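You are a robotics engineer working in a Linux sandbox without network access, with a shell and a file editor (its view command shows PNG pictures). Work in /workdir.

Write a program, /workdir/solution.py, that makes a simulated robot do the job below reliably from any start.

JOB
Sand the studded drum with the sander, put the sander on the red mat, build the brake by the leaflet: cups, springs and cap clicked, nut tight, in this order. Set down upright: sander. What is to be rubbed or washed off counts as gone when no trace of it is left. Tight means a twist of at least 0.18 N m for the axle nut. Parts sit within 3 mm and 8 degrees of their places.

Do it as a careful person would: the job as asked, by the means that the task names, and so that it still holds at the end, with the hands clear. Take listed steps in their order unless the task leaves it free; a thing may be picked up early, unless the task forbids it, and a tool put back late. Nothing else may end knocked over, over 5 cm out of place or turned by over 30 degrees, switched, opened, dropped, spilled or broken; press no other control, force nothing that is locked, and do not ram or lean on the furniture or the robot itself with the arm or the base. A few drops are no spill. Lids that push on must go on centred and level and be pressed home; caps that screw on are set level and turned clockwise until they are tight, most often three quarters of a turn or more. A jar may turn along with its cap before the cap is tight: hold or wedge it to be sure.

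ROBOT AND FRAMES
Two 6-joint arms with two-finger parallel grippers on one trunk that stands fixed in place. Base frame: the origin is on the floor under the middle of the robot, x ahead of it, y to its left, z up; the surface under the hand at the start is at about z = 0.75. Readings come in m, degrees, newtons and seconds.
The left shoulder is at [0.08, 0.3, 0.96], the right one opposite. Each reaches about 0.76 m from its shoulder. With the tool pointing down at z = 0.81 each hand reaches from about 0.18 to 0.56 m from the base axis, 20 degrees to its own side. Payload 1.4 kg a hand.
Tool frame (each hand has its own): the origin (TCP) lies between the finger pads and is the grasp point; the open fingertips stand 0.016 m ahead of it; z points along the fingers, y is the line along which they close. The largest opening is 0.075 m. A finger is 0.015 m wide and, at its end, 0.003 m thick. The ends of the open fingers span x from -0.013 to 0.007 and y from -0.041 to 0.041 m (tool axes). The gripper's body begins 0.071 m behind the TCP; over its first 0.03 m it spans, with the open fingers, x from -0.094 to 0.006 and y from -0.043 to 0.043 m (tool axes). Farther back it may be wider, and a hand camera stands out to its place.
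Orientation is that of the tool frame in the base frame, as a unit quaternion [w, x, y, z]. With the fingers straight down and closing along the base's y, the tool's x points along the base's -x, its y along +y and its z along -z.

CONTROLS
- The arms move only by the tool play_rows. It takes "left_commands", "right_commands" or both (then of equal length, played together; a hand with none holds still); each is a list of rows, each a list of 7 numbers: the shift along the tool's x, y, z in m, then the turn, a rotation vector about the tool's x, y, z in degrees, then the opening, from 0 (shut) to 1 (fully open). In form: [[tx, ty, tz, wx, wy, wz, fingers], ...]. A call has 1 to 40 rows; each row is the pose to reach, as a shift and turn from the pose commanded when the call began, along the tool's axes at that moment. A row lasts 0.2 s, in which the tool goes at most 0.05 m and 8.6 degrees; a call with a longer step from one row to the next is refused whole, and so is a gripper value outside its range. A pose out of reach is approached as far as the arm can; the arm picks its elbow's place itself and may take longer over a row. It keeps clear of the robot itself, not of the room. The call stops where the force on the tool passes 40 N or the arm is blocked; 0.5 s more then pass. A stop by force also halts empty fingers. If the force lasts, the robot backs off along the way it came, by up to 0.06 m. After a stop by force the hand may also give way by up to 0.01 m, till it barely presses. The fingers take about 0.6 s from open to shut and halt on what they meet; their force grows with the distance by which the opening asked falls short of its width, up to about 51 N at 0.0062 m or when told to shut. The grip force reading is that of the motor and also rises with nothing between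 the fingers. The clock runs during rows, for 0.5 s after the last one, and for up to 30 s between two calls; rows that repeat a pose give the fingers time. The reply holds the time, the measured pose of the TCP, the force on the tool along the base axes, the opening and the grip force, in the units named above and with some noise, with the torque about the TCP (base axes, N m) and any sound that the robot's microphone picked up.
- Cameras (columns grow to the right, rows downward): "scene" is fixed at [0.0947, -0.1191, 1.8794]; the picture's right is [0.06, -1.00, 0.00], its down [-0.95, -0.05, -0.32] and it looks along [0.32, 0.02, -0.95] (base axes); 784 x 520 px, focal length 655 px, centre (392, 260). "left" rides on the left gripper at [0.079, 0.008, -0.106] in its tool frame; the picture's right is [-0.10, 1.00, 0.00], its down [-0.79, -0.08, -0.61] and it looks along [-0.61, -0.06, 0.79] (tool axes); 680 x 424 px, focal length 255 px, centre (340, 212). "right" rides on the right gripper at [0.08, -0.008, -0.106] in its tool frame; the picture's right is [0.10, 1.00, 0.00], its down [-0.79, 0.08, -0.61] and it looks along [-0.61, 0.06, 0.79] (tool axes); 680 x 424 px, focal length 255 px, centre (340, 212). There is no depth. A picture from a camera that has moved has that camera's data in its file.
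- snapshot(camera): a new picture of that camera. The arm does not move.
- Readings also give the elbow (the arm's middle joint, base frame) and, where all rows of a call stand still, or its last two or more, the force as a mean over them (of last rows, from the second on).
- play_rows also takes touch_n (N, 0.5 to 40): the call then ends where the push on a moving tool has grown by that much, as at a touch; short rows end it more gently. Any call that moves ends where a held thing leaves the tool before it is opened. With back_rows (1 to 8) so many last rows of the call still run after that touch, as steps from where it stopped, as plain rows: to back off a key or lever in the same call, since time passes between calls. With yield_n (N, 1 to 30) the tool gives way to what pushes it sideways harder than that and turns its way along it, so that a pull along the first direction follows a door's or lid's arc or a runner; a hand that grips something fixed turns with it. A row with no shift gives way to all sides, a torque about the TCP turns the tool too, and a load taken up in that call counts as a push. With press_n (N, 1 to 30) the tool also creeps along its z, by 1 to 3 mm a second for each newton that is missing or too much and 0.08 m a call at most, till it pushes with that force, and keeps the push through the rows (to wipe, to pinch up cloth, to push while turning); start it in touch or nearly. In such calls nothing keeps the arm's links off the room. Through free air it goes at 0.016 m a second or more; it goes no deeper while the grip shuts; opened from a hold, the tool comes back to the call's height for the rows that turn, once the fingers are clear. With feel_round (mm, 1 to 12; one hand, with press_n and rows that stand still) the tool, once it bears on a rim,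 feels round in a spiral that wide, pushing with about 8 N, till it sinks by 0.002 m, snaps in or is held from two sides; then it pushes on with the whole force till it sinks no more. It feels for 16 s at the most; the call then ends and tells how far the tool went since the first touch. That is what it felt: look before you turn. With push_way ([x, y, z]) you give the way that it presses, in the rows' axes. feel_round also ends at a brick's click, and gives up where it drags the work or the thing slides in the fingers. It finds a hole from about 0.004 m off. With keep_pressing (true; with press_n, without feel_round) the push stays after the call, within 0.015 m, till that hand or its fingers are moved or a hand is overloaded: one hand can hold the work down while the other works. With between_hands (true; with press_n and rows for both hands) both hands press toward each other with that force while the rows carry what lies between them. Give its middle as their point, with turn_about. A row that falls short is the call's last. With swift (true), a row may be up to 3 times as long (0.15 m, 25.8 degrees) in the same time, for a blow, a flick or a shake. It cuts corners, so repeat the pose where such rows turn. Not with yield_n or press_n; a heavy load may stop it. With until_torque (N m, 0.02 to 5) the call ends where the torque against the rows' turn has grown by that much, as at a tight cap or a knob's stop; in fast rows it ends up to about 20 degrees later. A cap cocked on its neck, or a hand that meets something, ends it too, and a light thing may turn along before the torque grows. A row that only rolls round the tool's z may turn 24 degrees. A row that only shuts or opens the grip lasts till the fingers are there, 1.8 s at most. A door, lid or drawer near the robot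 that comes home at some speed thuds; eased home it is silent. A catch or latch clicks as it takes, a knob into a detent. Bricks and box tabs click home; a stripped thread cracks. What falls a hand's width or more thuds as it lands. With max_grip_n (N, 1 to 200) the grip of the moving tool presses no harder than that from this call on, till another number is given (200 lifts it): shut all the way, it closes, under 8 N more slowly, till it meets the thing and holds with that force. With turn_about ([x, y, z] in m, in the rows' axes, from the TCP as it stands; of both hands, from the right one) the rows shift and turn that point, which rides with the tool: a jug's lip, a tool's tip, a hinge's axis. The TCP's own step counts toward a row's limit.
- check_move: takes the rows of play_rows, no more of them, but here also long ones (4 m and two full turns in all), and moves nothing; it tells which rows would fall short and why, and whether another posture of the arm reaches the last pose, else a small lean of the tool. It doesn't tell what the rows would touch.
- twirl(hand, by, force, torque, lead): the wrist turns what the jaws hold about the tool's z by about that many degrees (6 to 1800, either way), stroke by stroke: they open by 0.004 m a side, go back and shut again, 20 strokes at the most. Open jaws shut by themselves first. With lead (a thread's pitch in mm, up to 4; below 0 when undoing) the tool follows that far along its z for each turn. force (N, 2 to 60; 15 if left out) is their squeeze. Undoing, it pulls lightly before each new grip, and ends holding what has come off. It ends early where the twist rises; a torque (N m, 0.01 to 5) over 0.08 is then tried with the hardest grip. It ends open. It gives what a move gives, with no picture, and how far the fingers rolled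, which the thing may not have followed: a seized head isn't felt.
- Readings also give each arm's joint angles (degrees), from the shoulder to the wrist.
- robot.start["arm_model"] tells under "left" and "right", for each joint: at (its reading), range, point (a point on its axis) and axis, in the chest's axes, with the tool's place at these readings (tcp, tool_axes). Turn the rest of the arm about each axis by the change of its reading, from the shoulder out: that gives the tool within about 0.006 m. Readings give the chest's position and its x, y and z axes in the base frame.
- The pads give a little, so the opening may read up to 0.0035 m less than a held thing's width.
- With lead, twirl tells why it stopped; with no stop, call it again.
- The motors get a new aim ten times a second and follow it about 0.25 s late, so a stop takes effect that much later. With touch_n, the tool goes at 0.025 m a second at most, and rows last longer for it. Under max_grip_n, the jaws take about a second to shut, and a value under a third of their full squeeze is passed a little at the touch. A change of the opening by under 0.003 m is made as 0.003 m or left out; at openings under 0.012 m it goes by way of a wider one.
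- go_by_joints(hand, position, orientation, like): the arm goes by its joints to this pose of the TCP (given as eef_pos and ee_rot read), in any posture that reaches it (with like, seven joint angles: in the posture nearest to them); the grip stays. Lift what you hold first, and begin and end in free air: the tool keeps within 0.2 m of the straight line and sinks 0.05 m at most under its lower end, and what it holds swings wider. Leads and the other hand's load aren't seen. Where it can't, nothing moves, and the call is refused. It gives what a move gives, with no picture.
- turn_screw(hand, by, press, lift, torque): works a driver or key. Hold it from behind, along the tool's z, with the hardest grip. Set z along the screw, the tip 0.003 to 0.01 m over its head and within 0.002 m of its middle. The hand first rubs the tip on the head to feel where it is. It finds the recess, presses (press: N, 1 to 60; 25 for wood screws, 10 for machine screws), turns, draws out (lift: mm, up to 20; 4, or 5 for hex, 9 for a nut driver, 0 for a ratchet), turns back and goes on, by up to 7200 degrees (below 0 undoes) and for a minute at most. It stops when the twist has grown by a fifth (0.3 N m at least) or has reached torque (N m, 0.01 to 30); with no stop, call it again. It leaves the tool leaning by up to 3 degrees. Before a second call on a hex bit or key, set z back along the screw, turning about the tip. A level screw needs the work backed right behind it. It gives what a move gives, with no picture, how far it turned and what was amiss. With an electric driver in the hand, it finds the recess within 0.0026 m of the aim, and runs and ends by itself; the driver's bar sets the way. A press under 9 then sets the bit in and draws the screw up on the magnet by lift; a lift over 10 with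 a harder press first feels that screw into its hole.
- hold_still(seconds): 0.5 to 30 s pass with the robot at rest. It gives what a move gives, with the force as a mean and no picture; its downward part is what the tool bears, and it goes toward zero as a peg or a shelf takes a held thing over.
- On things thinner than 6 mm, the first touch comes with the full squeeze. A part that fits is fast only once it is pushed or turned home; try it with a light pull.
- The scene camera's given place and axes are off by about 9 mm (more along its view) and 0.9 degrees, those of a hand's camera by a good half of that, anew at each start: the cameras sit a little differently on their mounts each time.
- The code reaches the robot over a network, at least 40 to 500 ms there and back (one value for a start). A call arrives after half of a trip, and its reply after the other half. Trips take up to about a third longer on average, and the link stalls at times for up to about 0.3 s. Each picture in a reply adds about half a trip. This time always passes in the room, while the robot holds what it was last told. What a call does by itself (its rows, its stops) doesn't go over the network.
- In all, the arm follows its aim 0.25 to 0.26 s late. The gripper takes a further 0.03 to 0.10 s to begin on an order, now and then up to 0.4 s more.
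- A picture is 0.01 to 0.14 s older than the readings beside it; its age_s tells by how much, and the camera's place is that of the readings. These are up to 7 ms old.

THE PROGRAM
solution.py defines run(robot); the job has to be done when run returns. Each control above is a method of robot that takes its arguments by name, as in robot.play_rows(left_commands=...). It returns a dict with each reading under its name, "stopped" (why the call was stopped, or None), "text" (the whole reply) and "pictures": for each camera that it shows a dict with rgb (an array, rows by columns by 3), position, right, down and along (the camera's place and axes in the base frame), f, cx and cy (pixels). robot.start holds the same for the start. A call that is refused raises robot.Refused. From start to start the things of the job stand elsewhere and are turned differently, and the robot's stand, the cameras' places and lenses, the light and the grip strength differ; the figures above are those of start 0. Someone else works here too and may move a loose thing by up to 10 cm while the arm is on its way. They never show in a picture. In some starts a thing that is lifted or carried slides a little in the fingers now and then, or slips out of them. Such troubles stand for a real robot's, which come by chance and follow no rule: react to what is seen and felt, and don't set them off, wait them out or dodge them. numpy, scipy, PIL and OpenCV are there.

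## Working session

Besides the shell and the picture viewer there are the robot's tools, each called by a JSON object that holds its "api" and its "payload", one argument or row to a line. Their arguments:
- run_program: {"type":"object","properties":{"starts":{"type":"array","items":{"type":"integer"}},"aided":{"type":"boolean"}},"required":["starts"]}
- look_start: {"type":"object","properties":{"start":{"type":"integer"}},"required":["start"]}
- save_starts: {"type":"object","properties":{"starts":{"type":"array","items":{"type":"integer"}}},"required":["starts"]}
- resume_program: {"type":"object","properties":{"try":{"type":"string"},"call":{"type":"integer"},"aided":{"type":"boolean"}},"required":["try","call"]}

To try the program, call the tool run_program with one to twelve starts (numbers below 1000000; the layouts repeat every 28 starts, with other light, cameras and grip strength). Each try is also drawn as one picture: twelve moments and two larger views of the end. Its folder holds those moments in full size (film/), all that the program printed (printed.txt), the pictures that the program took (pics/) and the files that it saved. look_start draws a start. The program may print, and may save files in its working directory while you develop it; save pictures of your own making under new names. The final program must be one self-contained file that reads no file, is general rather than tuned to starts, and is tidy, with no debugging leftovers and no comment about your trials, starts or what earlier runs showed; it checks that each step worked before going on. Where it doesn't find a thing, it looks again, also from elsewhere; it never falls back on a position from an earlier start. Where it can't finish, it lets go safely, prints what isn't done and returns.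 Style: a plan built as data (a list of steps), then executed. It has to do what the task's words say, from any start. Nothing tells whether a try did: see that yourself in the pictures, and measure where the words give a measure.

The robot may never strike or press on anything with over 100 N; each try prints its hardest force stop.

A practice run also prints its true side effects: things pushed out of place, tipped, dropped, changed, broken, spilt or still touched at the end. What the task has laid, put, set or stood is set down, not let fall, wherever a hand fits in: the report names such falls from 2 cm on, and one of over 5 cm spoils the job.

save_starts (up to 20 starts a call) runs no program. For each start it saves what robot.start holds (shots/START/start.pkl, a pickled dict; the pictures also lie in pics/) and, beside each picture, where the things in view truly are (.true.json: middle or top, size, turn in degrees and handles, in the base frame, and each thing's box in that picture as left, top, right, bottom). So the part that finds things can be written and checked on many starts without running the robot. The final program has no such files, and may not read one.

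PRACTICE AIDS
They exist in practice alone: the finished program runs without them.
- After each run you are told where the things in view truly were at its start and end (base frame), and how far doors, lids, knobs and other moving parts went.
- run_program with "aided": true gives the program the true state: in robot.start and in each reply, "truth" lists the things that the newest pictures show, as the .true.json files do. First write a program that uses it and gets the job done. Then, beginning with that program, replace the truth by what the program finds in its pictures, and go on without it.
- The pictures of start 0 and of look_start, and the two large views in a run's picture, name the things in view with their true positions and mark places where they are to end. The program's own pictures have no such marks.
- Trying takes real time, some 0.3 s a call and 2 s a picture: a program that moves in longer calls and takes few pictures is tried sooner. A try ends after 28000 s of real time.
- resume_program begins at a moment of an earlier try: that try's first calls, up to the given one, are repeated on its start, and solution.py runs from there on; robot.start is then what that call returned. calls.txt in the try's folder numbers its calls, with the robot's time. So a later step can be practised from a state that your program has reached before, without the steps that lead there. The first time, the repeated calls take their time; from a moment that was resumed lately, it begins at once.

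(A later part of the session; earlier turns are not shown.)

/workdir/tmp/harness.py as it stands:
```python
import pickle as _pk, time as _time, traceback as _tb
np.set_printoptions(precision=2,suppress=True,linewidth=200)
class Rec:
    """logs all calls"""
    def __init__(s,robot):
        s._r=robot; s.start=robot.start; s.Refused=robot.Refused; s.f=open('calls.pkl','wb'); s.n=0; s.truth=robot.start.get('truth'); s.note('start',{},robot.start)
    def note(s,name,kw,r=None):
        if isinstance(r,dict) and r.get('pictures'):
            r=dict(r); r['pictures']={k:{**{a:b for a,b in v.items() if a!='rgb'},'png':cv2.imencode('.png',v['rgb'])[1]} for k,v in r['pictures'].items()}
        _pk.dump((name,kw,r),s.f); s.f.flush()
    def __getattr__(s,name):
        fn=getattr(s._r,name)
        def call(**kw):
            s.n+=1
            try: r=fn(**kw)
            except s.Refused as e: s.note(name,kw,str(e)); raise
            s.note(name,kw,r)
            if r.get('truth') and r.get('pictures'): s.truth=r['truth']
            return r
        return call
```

```bash
cd /workdir; ls; ls src tmp; wc -l src/*.py tmp/*.py; cat tmp/build.sh; cat src/a_base.py src/b_shape.py
```

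```text
pics
runs
shots
solution.py
src
start0
tmp
src:
a_base.py
b_shape.py
c_fit.py
d_kin.py
dev0.py
dev1.py
e_belief.py
g_hand.py

tmp:
a.py
acc_left.png
acc_right.png
ba.py
build.sh
cal.pkl
calfit.py
fing.pkl
fing.py
harness.py
lay.py
m1.png
m2.png
models.py
mont.py
plate.pkl
plate.py
rect.py
run1.py
run2.py
run3.py
run4.py
tools.py
  111 src/a_base.py
  112 src/b_shape.py
  144 src/c_fit.py
   71 src/d_kin.py
   41 src/dev0.py
   25 src/dev1.py
  131 src/e_belief.py
  196 src/g_hand.py
    8 tmp/a.py
   43 tmp/ba.py
   44 tmp/calfit.py
   23 tmp/fing.py
   20 tmp/harness.py
   16 tmp/lay.py
   52 tmp/models.py
   13 tmp/mont.py
   10 tmp/plate.py
   10 tmp/rect.py
   32 tmp/run1.py
   26 tmp/run2.py
   22 tmp/run3.py
   32 tmp/run4.py
   60 tmp/tools.py
 1242 total
#!/bin/bash
cd /workdir; cat src/[a-z]_*.py tmp/harness.py "$@" > solution.py
import functools
import itertools
from dataclasses import dataclass, field

import cv2
import numpy as np
from scipy import ndimage
from scipy.optimize import least_squares, linear_sum_assignment
from scipy.spatial import Delaunay
from scipy.spatial.transform import Rotation

# ---------------------------------------------------------------------------------------------
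# Poses. Lengths are in mm, angles in degrees; z = 0 is the bench top.
# ---------------------------------------------------------------------------------------------

BENCH = np.array([0.0, 0.0, 750.0])
UP = np.array([0.0, 0.0, 1.0])


def unit(v):
    v = np.asarray(v, float)
    return v / np.maximum(np.linalg.norm(v, axis=-1, keepdims=True), 1e-12)


def shift(x=0.0, y=0.0, z=0.0):
    pose = np.eye(4)
    pose[:3, 3] = x, y, z
    return pose


def turn(rotvec):
    pose = np.eye(4)
    pose[:3, :3] = Rotation.from_rotvec(rotvec, degrees=True).as_matrix()
    return pose


def _axis_turn(i, j, angle):
    pose = np.eye(4)
    pose[i, i] = pose[j, j] = np.cos(np.radians(angle))
    pose[j, i] = np.sin(np.radians(angle))
    pose[i, j] = -pose[j, i]
    return pose


def rx(angle):
    return _axis_turn(1, 2, angle)


def ry(angle):
    return _axis_turn(2, 0, angle)


def rz(angle):
    return _axis_turn(0, 1, angle)


def inv(pose):
    out = np.eye(4)
    out[:3, :3] = pose[:3, :3].T
    out[:3, 3] = -pose[:3, :3].T @ pose[:3, 3]
    return out


def apply(pose, points):
    return np.asarray(points, float) @ pose[:3, :3].T + pose[:3, 3]


def step_pose(step):
    """The pose made of a shift (first three numbers) and a rotation vector (last three)."""
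    pose = turn(step[3:])
    pose[:3, 3] = step[:3]
    return pose


def pose_step(pose):
    return np.r_[pose[:3, 3], Rotation.from_matrix(pose[:3, :3]).as_rotvec(degrees=True)]


def adjoint(pose):
    """Maps a small step of a frame, in its own axes, to the same motion in the outer axes."""
    out = np.zeros((6, 6))
    out[:3, :3] = out[3:, 3:] = pose[:3, :3]
    out[:3, 3:] = np.radians(np.cross(pose[:3, 3], pose[:3, :3].T).T)
    return out


def heading(v):
    return float(np.degrees(np.arctan2(v[1], v[0])))


def wrap(angle, period=360.0):
    return (angle + period / 2) % period - period / 2


def lean(pose):
    """The angle between a pose's z and the vertical."""
    return float(np.degrees(np.arccos(np.clip(pose[2, 2], -1, 1))))


def arc(radius, first, last, count, centre=(0.0, 0.0)):
    angles = np.radians(np.linspace(first, last, count))
    return np.c_[np.cos(angles), np.sin(angles)] * radius + centre


def ring(radius, count=16, centre=(0.0, 0.0)):
    return arc(radius, 0, 360, count + 1, centre)[:-1]


def box(x0, x1, y0, y1):
    return np.array([[x0, y0], [x1, y0], [x1, y1], [x0, y1]], float)


# ---------------------------------------------------------------------------------------------
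# Shapes: triangles that hide things, and sampled edges that can be matched to a picture.
# ---------------------------------------------------------------------------------------------


GREY = (-0.8, -0.4, 1.2)
BLACK = (-0.8, -0.4, 0.8)
OLIVE = (-1.8, 2.1, -0.2)
GOLD = (-0.8, 1.8, -1.0)
RED = (0.7, -0.9, 0.1)
PALE = (0.3, 0.3, -0.1)


@dataclass
class Shape:
    faces: np.ndarray     # triangles
    points: np.ndarray    # samples on the edges
    tangents: np.ndarray
    normals: np.ndarray   # of the two faces that meet at each sample
    marks: np.ndarray     # matched 0: never, 1: as an outline, 2: also as a crease, 3: as the edge of a bright top
    cues: np.ndarray      # the mix of red, green and blue that is higher inside the outline

    def __add__(self, other):
        return Shape(*(np.concatenate(pair) for pair in zip(vars(self).values(), vars(other).values())))

    def placed(self, pose):
        spin = pose[:3, :3].T
        return Shape(apply(pose, self.faces), apply(pose, self.points), self.tangents @ spin,
                     self.normals @ spin, self.marks, self.cues)

    def edges(self, eye):
        """Which samples are on an edge that shows from the eye, if nothing hides them."""
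        facing = np.einsum("nkj,nj->nk", self.normals, eye - self.points) > 0
        return np.flatnonzero(np.where(self.marks >= 2, facing.any(1), facing[:, 0] != facing[:, 1]))


def build_shape(faces, edges, cue, spacing):
    """edges: rows of (start, end, normal, normal, mark)."""
    points, tangents, normals, marks = [], [], [], []
    for start, end, first, second, mark in edges:
        if mark:
            count = max(1, round(np.linalg.norm(end - start) / spacing))
            points.append(start + np.outer((np.arange(count) + 0.5) / count, end - start))
            tangents += [end - start] * count
            normals += [[first, second]] * count
            marks += [mark] * count
    return Shape(np.array(faces, float).reshape(-1, 3, 3), np.concatenate(points), unit(tangents),
                 np.array(normals, float), np.array(marks), np.tile(cue, (len(marks), 1)))


def lathe(profile, cue, count=48, spacing=2.0):
    """A turned body. profile: (radius, height, mark) with the material on the left of the way."""
    plan = np.array([p[:2] for p in profile], float)
    marks = [p[2] for p in profile]
    along = unit(np.diff(plan, axis=0))
    outward = np.c_[along[:, 1], -along[:, 0]]

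    def spun(rows, angles):
        return np.stack(np.broadcast_arrays(np.outer(rows[:, 0], np.cos(angles)),
                                            np.outer(rows[:, 0], np.sin(angles)), rows[:, 1:]), -1)

    angles = np.linspace(0, 2 * np.pi, count + 1)
    grid = spun(plan, angles)
    normal = spun(outward, angles + np.pi / count)
    edges = []
    for i, j in itertools.product(range(len(plan)), range(count)):
        if plan[i, 0] > 0:
            edges.append((grid[i, j], grid[i, j + 1], normal[max(i - 1, 0), j],
                          normal[min(i, len(along) - 1), j], marks[i]))
        if i < len(along) and along[i, 1] > 0.3 and abs(plan[i + 1, 1] - plan[i, 1]) > 1.5:
            edges.append((grid[i, j], grid[i + 1, j], normal[i, j - 1 if j else count - 1], normal[i, j], 1))
    coarse = grid[:, ::count // (12 if plan[:, 0].max() < 15 else 24)]
    a, b, c, d = coarse[:-1, :-1], coarse[:-1, 1:], coarse[1:, 1:], coarse[1:, :-1]
    return build_shape(np.stack([np.stack([a, b, c], -2), np.stack([a, c, d], -2)]), edges, cue, spacing)


def prism(outline, low, high, cue, holes=(), marks=(2, 2), spacing=2.0):
    """An upright prism over a counter-clockwise outline; marks: of its lower and upper edges."""
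    outline = np.asarray(outline, float)
    faces, edges = [], []
    for loop in [outline] + [np.asarray(hole, float)[::-1] for hole in holes]:
        below, above = (np.c_[loop, np.full(len(loop), z)] for z in (low, high))
        sides = np.cross(unit(np.roll(below, -1, 0) - below), UP)
        for j in range(len(loop)):
            k = (j + 1) % len(loop)
            sharp = sides[j] @ sides[j - 1] < 0.7
            edges += [(below[j], below[k], sides[j], -UP, marks[0]), (above[j], above[k], sides[j], UP, marks[1]),
                      (below[j], above[j], sides[j], sides[j - 1], (2 if sharp else 1) * (high - low > 4))]
            faces += [[below[j], below[k], above[k]], [below[j], above[k], above[j]]]
    for corners in outline[Delaunay(outline).simplices]:
        if cv2.pointPolygonTest(outline.astype(np.float32), tuple(corners.mean(0)), False) > 0:
            faces += [np.c_[corners, np.full(3, high)], np.c_[corners[::-1], np.full(3, low)]]
    return build_shape(faces, edges, cue, spacing)

def loft(sections, cue, marks=(1, 1, 1, 1), ends=(1, 1), spacing=2.0):
    """A body through counter-clockwise sections, lowest first; marks: of the edges along it."""
    grid = np.asarray(sections, float)
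    a, b, c, d = grid[:-1], np.roll(grid[:-1], -1, 1), np.roll(grid[1:], -1, 1), grid[1:]
    normal = unit(np.cross(c - a, d - b))
    caps = [unit(np.cross(end[1] - end[0], end[2] - end[1])) for end in (grid[0, ::-1], grid[-1])]
    faces = list(np.stack([np.stack([a, b, c], -2), np.stack([a, c, d], -2)]).reshape(-1, 3, 3))
    edges = []
    for j in range(grid.shape[1]):
        edges += [(a[i, j], d[i, j], normal[i, j], normal[i, j - 1], marks[j]) for i in range(len(a))]
        edges += [(a[0, j], b[0, j], normal[0, j], caps[0], ends[0]),
                  (d[-1, j], c[-1, j], normal[-1, j], caps[1], ends[1])]
        if j >= 2:
            faces += [grid[0, [0, j, j - 1]], grid[-1, [0, j - 1, j]]]
    return build_shape(faces, edges, cue, spacing)
```

```bash
cd /workdir; cat src/c_fit.py src/d_kin.py
```

```text
# ---------------------------------------------------------------------------------------------
# Pictures, and the matching of shapes to the edges in them.
# ---------------------------------------------------------------------------------------------

NO_FACES = np.zeros((0, 3, 3))
COARSE = (5, 3, 2, 1.3, 0.9, 0.7)
FINE = (2, 1.3, 0.9, 0.7)


class Picture:
    """A picture with its lens; `told` is the camera's pose as the robot gives it."""

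    def __init__(self, data):
        self.rgb = np.ascontiguousarray(data["rgb"])
        self.smooth = cv2.GaussianBlur(self.rgb.astype(np.float32), (0, 0), 0.6)
        self.focal, self.centre = data["f"], np.array([data["cx"] - 0.5, data["cy"] - 0.5])
        self.size = np.array(self.rgb.shape[1::-1])
        self.told = np.eye(4)
        self.told[:3, :3] = Rotation.from_matrix(np.c_[data["right"], data["down"], data["along"]]).as_matrix()
        self.told[:3, 3] = np.array(data["position"]) * 1000 - BENCH
        self.blind = np.zeros(self.rgb.shape[:2], np.uint8)

    def project(self, points):
        """Pixels of points that are given in the camera's frame."""
        return points[..., :2] / np.maximum(points[..., 2:], 1.0) * self.focal + self.centre

    def rays(self, pixels):
        flat = (np.asarray(pixels, float) - self.centre) / self.focal
        return np.concatenate([flat, np.ones_like(flat[..., :1])], -1)

    def open_at(self, pixels, margin=3):
        inside = (pixels > margin).all(-1) & (pixels < self.size - 1 - margin).all(-1)
        column, row = np.moveaxis(np.clip(np.round(pixels), 0, self.size - 1).astype(int), -1, 0)
        return inside & (self.blind[row, column] == 0)

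    def shows(self, points):
        return (points[..., 2] > 20) & self.open_at(self.project(points))

    def sample(self, pixels, image=None):
        grid = np.asarray(pixels, np.float32)
        return cv2.remap(self.smooth if image is None else image, grid[..., 0], grid[..., 1],
                         cv2.INTER_LINEAR, borderMode=cv2.BORDER_REPLICATE)


def hidden(points, faces, slack=2.0):
    """Which points lie behind one of the triangles; all in the camera's frame."""
    out = np.zeros(len(points), bool)
    if not len(points):
        return out
    spots = points[:, :2] / np.maximum(points[:, 2:], 1)
    corners = (faces[..., :2] / np.maximum(faces[..., 2:], 1)).transpose(1, 0, 2)
    faces = faces[((np.minimum.reduce(corners) < spots.max(0)) & (np.maximum.reduce(corners) > spots.min(0))).all(1)]
    normal = np.cross(faces[:, 1] - faces[:, 0], faces[:, 2] - faces[:, 0])
    offset = np.einsum("ij,ij->i", normal, faces[:, 0])
    front = offset < -1e-6
    faces, normal, offset = faces[front], normal[front], offset[front]
    rays = unit(points).astype(np.float32)
    walls = unit(np.cross(faces, np.roll(faces, -1, 1))).astype(np.float32)
    i, j = np.nonzero((rays @ walls[:, 0].T <= 1e-7) & (rays @ walls[:, 1].T <= 1e-7) & (rays @ walls[:, 2].T <= 1e-7))
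    depth = offset[j] / np.minimum(np.einsum("ij,ij->i", rays[i], normal[j]), -1e-9)
    out[i[depth < np.linalg.norm(points[i], axis=1) - slack]] = True
    return out


class Outline:
    """The edge samples of a shape that a picture shows. pose: the shape in the camera's frame."""

    def __init__(self, picture, shape, pose, others=NO_FACES):
        index = shape.edges(inv(pose)[:3, 3])
        index = index[picture.shows(apply(pose, shape.points[index]))]
        index = index[~hidden(apply(pose, shape.points[index]), apply(pose, shape.faces), 2.5)]
        points = apply(pose, shape.points[index])
        pixels = picture.project(points)
        along = picture.project(points + 0.1 * shape.tangents[index] @ pose[:3, :3].T) - pixels
        keep = np.linalg.norm(along, axis=1) * points[:, 2] > 0.02 * picture.focal
        along = unit(along)
        across = along[:, ::-1] * [1, -1]
        beside = picture.rays(pixels + np.multiply.outer([-1.5, 1.5], across)) * points[:, 2:]
        keep &= ~hidden(beside.reshape(-1, 3), others).reshape(2, -1).any(0)
        self.picture, self.index = picture, index[keep]
        self.points, self.pixels = shape.points[self.index], pixels[keep]
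        self.along, self.across = along[keep], across[keep]
        rays, normals = picture.rays(self.pixels), shape.normals[self.index]
        bright = shape.marks[self.index] == 3
        self.crease = (np.einsum("nkj,nj->nk", normals, rays @ pose[:3, :3]) < 0).all(1) & ~bright
        away = normals.sum(1) * np.where(bright[:, None], [1, 1, 0], 1) @ pose[:3, :3].T
        plane = np.cross(rays, np.c_[self.along, np.zeros(len(rays))])
        outward = np.sign(np.einsum("ij,ij->i", plane, away) * np.einsum("ij,ij->i", plane[:, :2], self.across))
        self.cues = np.where(bright[:, None], PALE, shape.cues[self.index]) * outward[:, None]
        self.swell = outward * ~self.crease

    def contrast(self, change):
        """How much each change of colour across a sample looks like that sample's edge."""
        signed = np.maximum(np.einsum("nsc,nc->ns", change, self.cues), 0)
        plain = np.abs(change.mean(2))
        tint = np.linalg.norm(change - change.mean(2, keepdims=True), axis=2)
        return np.where(self.crease[:, None], 0.35 * plain + 0.7 * tint, signed + 0.1 * plain)

    def search(self, reach):
        """Finds the picture's edges within reach across each sample."""
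        steps = np.arange(-reach - 1.0, reach + 1.01, 0.5)
        self.offsets = self.strengths = np.zeros((0, 1))
        if len(self.index):
            line = self.pixels[:, None] + steps[:, None] * self.across[:, None]
            profile = sum(self.picture.sample(line + k * self.along[:, None]) for k in (-1.2, 0, 1.2)) / 3
            slope = self.contrast((profile[:, :-2] - profile[:, 2:]) * 120 / (profile.mean((1, 2), keepdims=True) + 20))
            before, peak, after = slope[:, :-2], slope[:, 1:-1], slope[:, 2:]
            crest = (peak > before) & (peak >= after) & (peak > 2)
            self.offsets = steps[2:-2] + 0.25 * (before - after) / np.minimum(before - 2 * peak + after, -1e-6) * crest
            self.strengths = crest * peak / (peak + 8) * 2 * peak / (slope.max(1, keepdims=True) + peak + 1e-6)
        return self

    def gaps(self, pose, points=None):
        moved = self.picture.project(apply(pose, self.points if points is None else points))
        return np.einsum("ij,ij->i", moved - self.pixels, self.across)

    def targets(self, gaps, spread):
        """For each sample the offset that it is drawn to, and how much it counts."""
        belief = self.strengths * np.exp(-0.5 * ((self.offsets - gaps[:, None]) / spread) ** 2)
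        total = belief.sum(1)
        return (belief * self.offsets).sum(1) / (total + 1e-12), total / (total + 0.15)

    def slopes(self, pose):
        """The change of each gap with a small step of the shape in its own frame, and with blur."""
        seen = apply(pose, self.points)
        pull = np.c_[self.across, -np.einsum("ij,ij->i", self.across, seen[:, :2]) / seen[:, 2]]
        pull = pull * self.picture.focal / seen[:, 2:] @ pose[:3, :3]
        return np.c_[pull, np.radians(np.cross(self.points, pull)), self.swell]

    def slide(self, reach, stride=2.0):
        """The shift in pixels at which the whole outline fits best, and how well."""
        if not len(self.index):
            return np.zeros(2), 0.0
        steps = np.arange(-reach, reach + 0.1, stride)
        shifts = np.stack(np.meshgrid(steps, steps), -1).reshape(-1, 2)
        image = cv2.GaussianBlur(self.picture.smooth, (0, 0), stride * 0.5)
        at = self.pixels[:, None] + shifts
        inner, outer = (self.picture.sample(at + k * stride * self.across[:, None], image) for k in (-1, 1))
        slope = self.contrast((inner - outer) * 120 / ((inner + outer).mean(2, keepdims=True) / 2 + 20))
        scores = np.where(self.picture.open_at(at), slope / (slope + 15), 0.15).mean(0)
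        return shifts[scores.argmax()], float(scores.max())



# ---------------------------------------------------------------------------------------------
# The arms' kinematics. Joints: base, shoulder, elbow, wrist pitch, wrist swing, roll.
# ---------------------------------------------------------------------------------------------

SIDES = {"left": 1, "right": -1}
UPPER_ARM, FOREARM, FOREARM_BEND, WRIST = 264.0, 252.3, 13.78, 74.0
TCP_FROM_WRIST = np.array([44.0, 0.0, 166.4])
LINK_MASSES = {1: (1.2, (0, 0, 132)), 2: (0.8, (0, 0, 130)), 3: (0.4, (-20, 0, 50)), 4: (0.4, (0, 0, 20)),
               5: (0.7, (10, 0, 80))}


def shoulder(side):
    return np.array([60.0, 300.0 * SIDES[side], 210.0])


def link_poses(side, joints):
    """The poses of the six links, each with its origin on its joint's axis, and of the tool."""
    s = SIDES[side]
    steps = (shift(*shoulder(side)) @ rz(-s * joints[0]), shift(20) @ ry(joints[1]),
             shift(z=UPPER_ARM) @ ry(joints[2] - FOREARM_BEND), shift(z=FOREARM) @ ry(joints[3] + FOREARM_BEND),
             shift(z=WRIST) @ rx(s * (90 - joints[4])), rz(-s * joints[5]), shift(*TCP_FROM_WRIST))
    return list(itertools.accumulate(steps, np.matmul))


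def forward(side, joints):
    return link_poses(side, joints)[-1]


def inverse(side, pose):
    """The joint angles for a pose of the tool, elbow up; None where the arm is too short."""
    s = SIDES[side]
    wrist = apply(pose, -TCP_FROM_WRIST) - shoulder(side)
    base = heading(wrist)
    local = rz(-base) @ pose
    pitch = heading(local[[2, 0], 2]) % 360
    local = ry(-pitch) @ local
    swing = heading([local[2, 2], -local[1, 2]])
    roll = heading((rx(-swing) @ local)[:2, 0])
    out = np.hypot(*wrist[:2]) - 20 - WRIST * np.sin(np.radians(pitch))
    up = wrist[2] - WRIST * np.cos(np.radians(pitch))
    cosine = (out ** 2 + up ** 2 - UPPER_ARM ** 2 - FOREARM ** 2) / (2 * UPPER_ARM * FOREARM)
    if abs(cosine) > 1:
        return None
    upper = heading([up, out]) - heading([UPPER_ARM + FOREARM * cosine, FOREARM * np.sqrt(1 - cosine ** 2)])
    elbow = np.degrees(np.arccos(cosine)) + FOREARM_BEND
    return np.array([-s * base, upper, elbow, pitch - upper - elbow, 90 - s * swing, -s * roll])


def screws(side, links):
    """Columns: the motion, in the base's axes, for one degree of each joint."""
    s = SIDES[side]
    axes = np.array([link[:3, k] * sign for link, k, sign in zip(links, (2, 1, 1, 1, 0, 2), (-s, 1, 1, 1, -s, -s))])
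    return np.c_[np.radians(np.cross([link[:3, 3] for link in links[:6]], axes)), axes].T


def joint_torques(side, joints, force, point, torque=(0.0, 0.0, 0.0)):
    """What a force (N) at a point of the tool and a torque (N m) come to at the joints."""
    moment = np.cross(point, force) / 1000 + torque
    return screws(side, link_poses(side, joints)).T @ np.r_[np.degrees(force) / 1000, moment]


def weight_torques(side, joints):
    links = link_poses(side, joints)
    motions, torques = screws(side, links), np.zeros(6)
    for k, (mass, centre) in LINK_MASSES.items():
        force = -9.81 * mass * UP
        torques[:k + 1] += motions[:, :k + 1].T @ np.r_[np.degrees(force), np.cross(apply(links[k], centre), force)] / 1000
    return torques
```

```bash
cd /workdir; cat src/e_belief.py src/g_hand.py
```

```text
# ---------------------------------------------------------------------------------------------
# Belief: one Gaussian over the arms' errors and the things' poses, sharpened by every picture.
# A frame is a function of the unknowns; it gives a pose and that pose's motion for each unknown.
# ---------------------------------------------------------------------------------------------


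class Belief:
    def __init__(self):
        self.mean, self.cov, self.blocks = np.zeros(0), np.zeros((0, 0)), {}

    def reset(self, key, sigma, mean=0.0):
        """Forgets a block of unknowns, or makes a new one."""
        if key not in self.blocks:
            self.blocks[key] = slice(len(self.mean), len(self.mean) + len(sigma))
            self.mean, self.cov = np.pad(self.mean, (0, len(sigma))), np.pad(self.cov, (0, len(sigma)))
        self.fade(key, np.zeros(len(sigma)), sigma)
        self.mean[self.blocks[key]] = mean

    def fade(self, key, kept, sigma):
        """Keeps a share of each unknown of a block and adds fresh doubt."""
        block = self.blocks[key]
        self.mean[block] *= kept
        self.cov[block] *= np.reshape(kept, (-1, 1))
        self.cov[:, block] *= kept
        self.cov[block, block] += np.diag(np.square(sigma))

    def stepped(self, x, key, outer, pose):
        """The frame at a pose within an outer one, moved by a block's step along the outer axes."""
        block, (parent, motion) = self.blocks[key], outer
        origin = parent @ shift(*pose[:3, 3] + x[block][:3])
        motion = motion.copy()
        motion[:, block] += adjoint(origin)
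        spin = pose.copy()
        spin[:3, 3] = 0
        return origin @ turn(x[block][3:]) @ spin, motion

    def fit(self, picture, camera, sights, hiders=NO_FACES, spreads=COARSE, start=None):
        """The belief as it would be after laying the sights on the picture."""
        x = (self.mean if start is None else start).copy()
        size = 7 * len(sights)
        doubt = np.diag(np.concatenate([sight.doubt for sight in sights]) ** 2)
        extra = np.zeros(size)
        for spread in spreads:
            poses, chain = self._relative(x, camera, sights)
            faces = [apply(pose, sight.shape.faces) for sight, pose in zip(sights, poses)]
            fixed = apply(inv(camera(self.mean)[0]), hiders)
            outlines = [Outline(picture, sight.shape, pose, np.concatenate([fixed] + faces[:k] + faces[k + 1:]))
                        .search(2 * spread + 1) for k, (sight, pose) in enumerate(zip(sights, poses))]
            prior = chain @ self.cov @ chain.T + doubt
            origin = chain @ (x - self.mean)
            all_slopes = [outline.slopes(pose) for outline, pose in zip(outlines, poses)]
            for _ in range(4):
                steps = chain @ (x - self.mean) + extra
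                weight, pull, scores = np.zeros((size, size)), np.zeros(size), []
                for k, (outline, slopes) in enumerate(zip(outlines, all_slopes)):
                    block = slice(7 * k, 7 * k + 7)
                    gaps = slopes @ (steps - origin)[block]
                    targets, weights = outline.targets(gaps, spread)
                    scores.append(weights.sum() / max(len(gaps), 1))
                    weights = weights / (1 + spread) ** 2 * 2
                    weight[block, block] = slopes.T @ (slopes * weights[:, None])
                    pull[block] = slopes.T @ (weights * (targets - gaps))
                gain = np.linalg.inv(np.eye(size) + weight @ prior)
                drive = gain @ (pull + weight @ steps)
                x, extra = self.mean + self.cov @ chain.T @ drive, doubt @ drive
        linked = self.cov @ chain.T
        cov = self.cov - linked @ gain @ weight @ linked.T
        return Fit(x, (cov + cov.T) / 2, scores, [len(outline.index) for outline in outlines],
                   float(np.sqrt(drive @ prior @ drive)))

    @staticmethod
    def _relative(x, camera, sights):
        eye, eye_motion = camera(x)
        poses, chain = [], np.zeros((len(sights), 7, len(x)))
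        for k, sight in enumerate(sights):
            pose, motion = sight.frame(x)
            poses.append(inv(eye) @ pose)
            chain[k, :6] = adjoint(inv(pose)) @ (motion - eye_motion)
        return poses, chain.reshape(-1, len(x))

    def accept(self, fit):
        self.mean, self.cov = fit.mean, fit.cov


@dataclass
class Fit:
    mean: np.ndarray
    cov: np.ndarray
    scores: list      # for each sight, the share of its edge samples that met an edge
    counts: list      # for each sight, the number of its edge samples in view
    surprise: float   # how far the unknowns moved, in standard deviations


@dataclass
class Sight:
    """A shape that rides on a frame."""
    shape: Shape
    frame: object

    @property
    def doubt(self):
        """The error of the model itself, as a step and as a swell of the outline in pixels."""
        reach = np.ptp(self.shape.points, axis=0).max() / 2
        return np.r_[[0.12] * 3, [np.degrees(0.12 / reach)] * 3, 0.25]


class Thing:
    """A thing of some kind; it stands on the bench or rides on a holder (a hand or another thing)."""

    def __init__(self, belief, kind, pose, sigma):
        self.belief, self.kind = belief, kind
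        self.put(pose, sigma)

    def put(self, pose, sigma, holder=None):
        """Starts afresh from a pose within the holder, with doubts along and about the holder's axes."""
        self.base, self.holder = pose, holder
        self.belief.reset(self, sigma)

    def frame(self, x):
        outer = self.holder.frame(x) if self.holder else (np.eye(4), np.zeros((6, len(x))))
        return self.belief.stepped(x, self, outer, self.base)

    @property
    def pose(self):
        return self.frame(self.belief.mean)[0]

    @property
    def sight(self):
        return Sight(self.kind.shape, self.frame)


# ---------------------------------------------------------------------------------------------
# A hand: where it truly is, and how its soft, sticky joints are brought to a pose.
# ---------------------------------------------------------------------------------------------

FULL_OPENING = 75.0
JOINT_RANGE = np.array([[-140, -80, 24, -84, 8, -114], [165, 112, 170, 84, 172, 114]])
USUAL_TORQUES = np.array([0, 9, 5, 0.7, 0, 0])
PLAY = 0.18
ERROR_SIGMA = np.array([[1.5, 1.0, 1.5, 2.5, 1.5, 3.5],       # of the joints' zeros
                        [0.0, 0.05, 0.1, 0.4, 0.4, 0.4],      # of their bend under 1 N m
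                        [0.07, 0.04, 0.02, 0.02, 0.06, 0.06]])  # of their backlash
ERROR_MEAN = np.array([[0.0] * 6, [0.0, 0.03, 0.05, 0.2, 0.2, 0.1], [0.15, 0.03, 0.0, 0.0, 0.05, 0.04]])
WOBBLE = np.array([0.05, 0.04, 0.05, 0.12, 0.12, 0.12])

# z; x of the edge on the camera's side and of the far edge; y of the inner and the outer face
FINGER_SECTIONS = [(-49, 6.3, -67.1, 3.1, 23.4), (-39, 6.3, -56.2, 2.6, 19.3), (-27, 6.3, -44.4, 2.0, 14.3),
                   (-15, 6.3, -33.5, 1.5, 9.0), (-3, 6.2, -23.1, 0.95, 6.0), (7, 6.2, -14.6, 0.5, 4.5),
                   (14, 6.2, -8.6, 0.2, 3.2), (16, 5.5, -6.2, 0.3, 2.9), (17, 4.2, -4.1, 0.6, 2.3)]
FINGERS = {s: loft([[(x, s * y, z) for x, y in [(far, inner), (near, inner), (near, outer), (far, outer)][::s]]
                    for z, near, far, inner, outer in FINGER_SECTIONS], BLACK, ends=(0, 1)) for s in (1, -1)}
PALM = (prism(box(-95, 8, -66, 66), -84, -49, BLACK) + prism(box(-85, -10, -34, 34), -250, -84, BLACK)).faces


def read_pose(reply, side):
    pose = shift(*np.array(reply[f"{side}_eef_pos"]) * 1000 - BENCH)
    pose[:3, :3] = Rotation.from_quat(np.roll(reply[f"{side}_ee_rot"], -1)).as_matrix()
    return pose


class Gripper:
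    """Where a hand, its fingers and its camera truly are, given the readings."""

    def __init__(self, belief, side, start):
        self.belief, self.side = belief, side
        self.mount = inv(read_pose(start, side)) @ Picture(start["pictures"][side]).told
        self.joints = np.delete(start[f"{side}_joint angles"], 2)
        self.slack = np.zeros(6)
        belief.reset((side, "errors"), ERROR_SIGMA.ravel(), ERROR_MEAN.ravel())
        belief.reset((side, "wobble"), WOBBLE)
        belief.reset((side, "mount"), [4.5, 3.5, 4.5, 0.3, 0.3, 0.3])
        belief.reset((side, "jaws"), [0.2])
        self.opening = FULL_OPENING
        self.read(start)

    def read(self, reply, way=()):
        """Takes in a reply; way: joint angles that the arm has passed since the last one."""
        joints = inverse(self.side, read_pose(reply, self.side))
        told = np.delete(reply[f"{self.side}_joint angles"], 2)
        if joints is None or np.abs(joints - told).max() > 0.5:
            joints = told
        steps = np.diff([self.joints, *way, joints], axis=0)
        for step in steps:
            self.slack = np.clip(self.slack + step / PLAY, -1, 1)
        kept = np.exp(-np.abs(steps).sum(0) / 12)
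        self.belief.fade((self.side, "wobble"), kept, WOBBLE * np.sqrt(1 - kept ** 2))
        opening = reply[f"{self.side}_opening"] * 1000
        if opening != self.opening:
            self.belief.reset((self.side, "jaws"), [0.1 if opening > FULL_OPENING - 0.5 else 0.4 if opening else 3.0])
        self.joints, self.opening = joints, opening
        self.force = np.array(reply[f"{self.side}_ft_force"])
        self.torque = np.array(reply[f"{self.side}_wrist_torque"])
        self.terms = self.error_terms(joints, self.slack)

    def error_terms(self, joints, slack):
        torques = weight_torques(self.side, joints) - USUAL_TORQUES
        return np.hstack([np.eye(6), np.diag(torques), -np.diag(slack)])

    def error(self, x):
        blocks = self.belief.blocks
        return self.terms @ x[blocks[self.side, "errors"]] + x[blocks[self.side, "wobble"]]

    def frame(self, x):
        links = link_poses(self.side, self.joints + self.error(x))
        motion, turns = np.zeros((6, len(x))), screws(self.side, links)
        motion[:, self.belief.blocks[self.side, "errors"]] = turns @ self.terms
        motion[:, self.belief.blocks[self.side, "wobble"]] = turns
        return links[-1], motion

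    def camera(self, x):
        return self.belief.stepped(x, (self.side, "mount"), self.frame(x), self.mount)

    def finger(self, sign, x):
        (pose, motion), block = self.frame(x), self.belief.blocks[self.side, "jaws"]
        motion[:3, block] = sign * pose[:3, 1:2] / 2
        return pose @ shift(y=sign * (self.opening + x[block][0]) / 2), motion

    @property
    def pose(self):
        return self.frame(self.belief.mean)[0]

    @property
    def eye(self):
        return self.camera(self.belief.mean)[0]

    @property
    def sights(self):
        return [Sight(shape, functools.partial(self.finger, sign)) for sign, shape in FINGERS.items()]


ROWS_PER_CALL, ROW_SHIFT, ROW_TURN = 40, 42.0, 7.5
FRICTION = np.array([0.35, 0.9, 0.6, 0.45, 0.45, 0.45])   # how far each joint trails its aim


class Failed(Exception):
    """A step did not work."""


def reachable(joints, margin=0.0):
    return joints is not None and (joints > JOINT_RANGE[0] + margin).all() and (joints < JOINT_RANGE[1] - margin).all()


def between(first, second, share):
    """The pose that is a share of the way from one pose to another."""
    return first @ step_pose(share * pose_step(inv(first) @ second))


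def row_count(first, second, pace):
    step = pose_step(inv(first) @ second)
    return max(np.linalg.norm(step[:3]) / min(pace, ROW_SHIFT), np.linalg.norm(step[3:]) / ROW_TURN)


class Hand(Gripper):
    def __init__(self, robot, belief, side):
        super().__init__(belief, side, robot.start)
        self.robot, self.aim, self.jaws, self.synced = robot, self.joints.copy(), FULL_OPENING, False
        self.friction = FRICTION.copy()

    def joints_for(self, pose):
        """The readings at which the tool is truly at a pose."""
        joints = inverse(self.side, pose)
        if joints is None:
            raise Failed(f"the {self.side} arm is too short")
        errors = self.belief.mean[self.belief.blocks[self.side, "errors"]]
        return joints - self.error(self.belief.mean) - (self.error_terms(joints, self.slack) - self.terms) @ errors

    def play(self, aims, jaws=None, **options):
        """Sends joint aims as rows, and tells why the robot stopped, if it did."""
        self.jaws = self.jaws if jaws is None else float(np.clip(jaws, 0, FULL_OPENING))
        rows = []
        for last, aim in zip([self.aim, *aims], aims):
            count = int(row_count(forward(self.side, last), forward(self.side, aim), ROW_SHIFT) / 1.05) + 1
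            rows += list(np.linspace(last, aim, count + 1)[1:])
        for first in range(0, len(rows), ROWS_PER_CALL):
            batch = np.clip(rows[first:first + ROWS_PER_CALL], JOINT_RANGE[0] - 4, JOINT_RANGE[1] + 3)
            origin = inv(forward(self.side, self.aim))
            commands = [[*pose_step(origin @ forward(self.side, aim)) / [1e3, 1e3, 1e3, 1, 1, 1], self.jaws / FULL_OPENING]
                        for aim in batch]
            reply = self.robot.play_rows(**{f"{self.side}_commands": np.array(commands).tolist()}, **options)
            way = list(itertools.accumulate(batch, lambda q, aim: np.clip(q, aim - self.friction, aim + self.friction),
                                            initial=self.joints))
            self.read(reply, way if not reply["stopped"] and np.abs(batch - self.aim).max() > 4 else ())
            self.aim, self.reply = batch[-1], reply
            trouble = reply["stopped"] or next((reply[key] for key in reply if "out of reach" in key), None)
            if trouble:
                self.aim, self.synced = self.joints.copy(), False
                return trouble
        return None

    def sync(self):
        """In free air: gives the robot an aim outright, as its own is unknown after a stop."""
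        if not self.synced:
            pose = forward(self.side, self.aim)
            quaternion = np.roll(Rotation.from_matrix(pose[:3, :3]).as_quat(), 1)
            self.read(self.robot.go_by_joints(hand=self.side, position=((pose[:3, 3] + BENCH) / 1000).tolist(),
                                              orientation=quaternion.tolist(), like=np.insert(self.aim, 2, 0).tolist()))
            self.synced = True

    def lead(self, way):
        """Aims that draw the joints along a way: each runs ahead by its friction."""
        aims, ahead = [], np.clip(self.aim - self.joints, -self.friction, self.friction)
        for last, joints in zip([self.joints, *way], way):
            ahead = np.clip(ahead + 12 * (joints - last), -self.friction, self.friction)
            aims.append(joints + ahead)
        return aims

    def follow(self, way, jaws=None, **options):
        return self.play(self.lead(way), jaws, **options)

    def line(self, goal, pace=ROW_SHIFT, start=None):
        """The joint readings along a straight line to a pose."""
        start = self.pose if start is None else start
        count = max(1, int(np.ceil(row_count(start, goal, pace))))
        return [self.joints_for(between(start, goal, k / count)) for k in range(1, count + 1)]

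    def go(self, goal, pace=ROW_SHIFT, jaws=None, **options):
        return self.follow(self.line(goal, pace), jaws, **options)

    def snapshot(self):
        return Picture(self.robot.snapshot(camera=self.side)["pictures"][self.side])


def tool_pose(position, yaw, pitch, roll=0.0):
    """The fingers point down, then are raised by pitch towards the heading yaw."""
    return shift(*position) @ rz(yaw) @ ry(180 - pitch) @ rz(roll)
```

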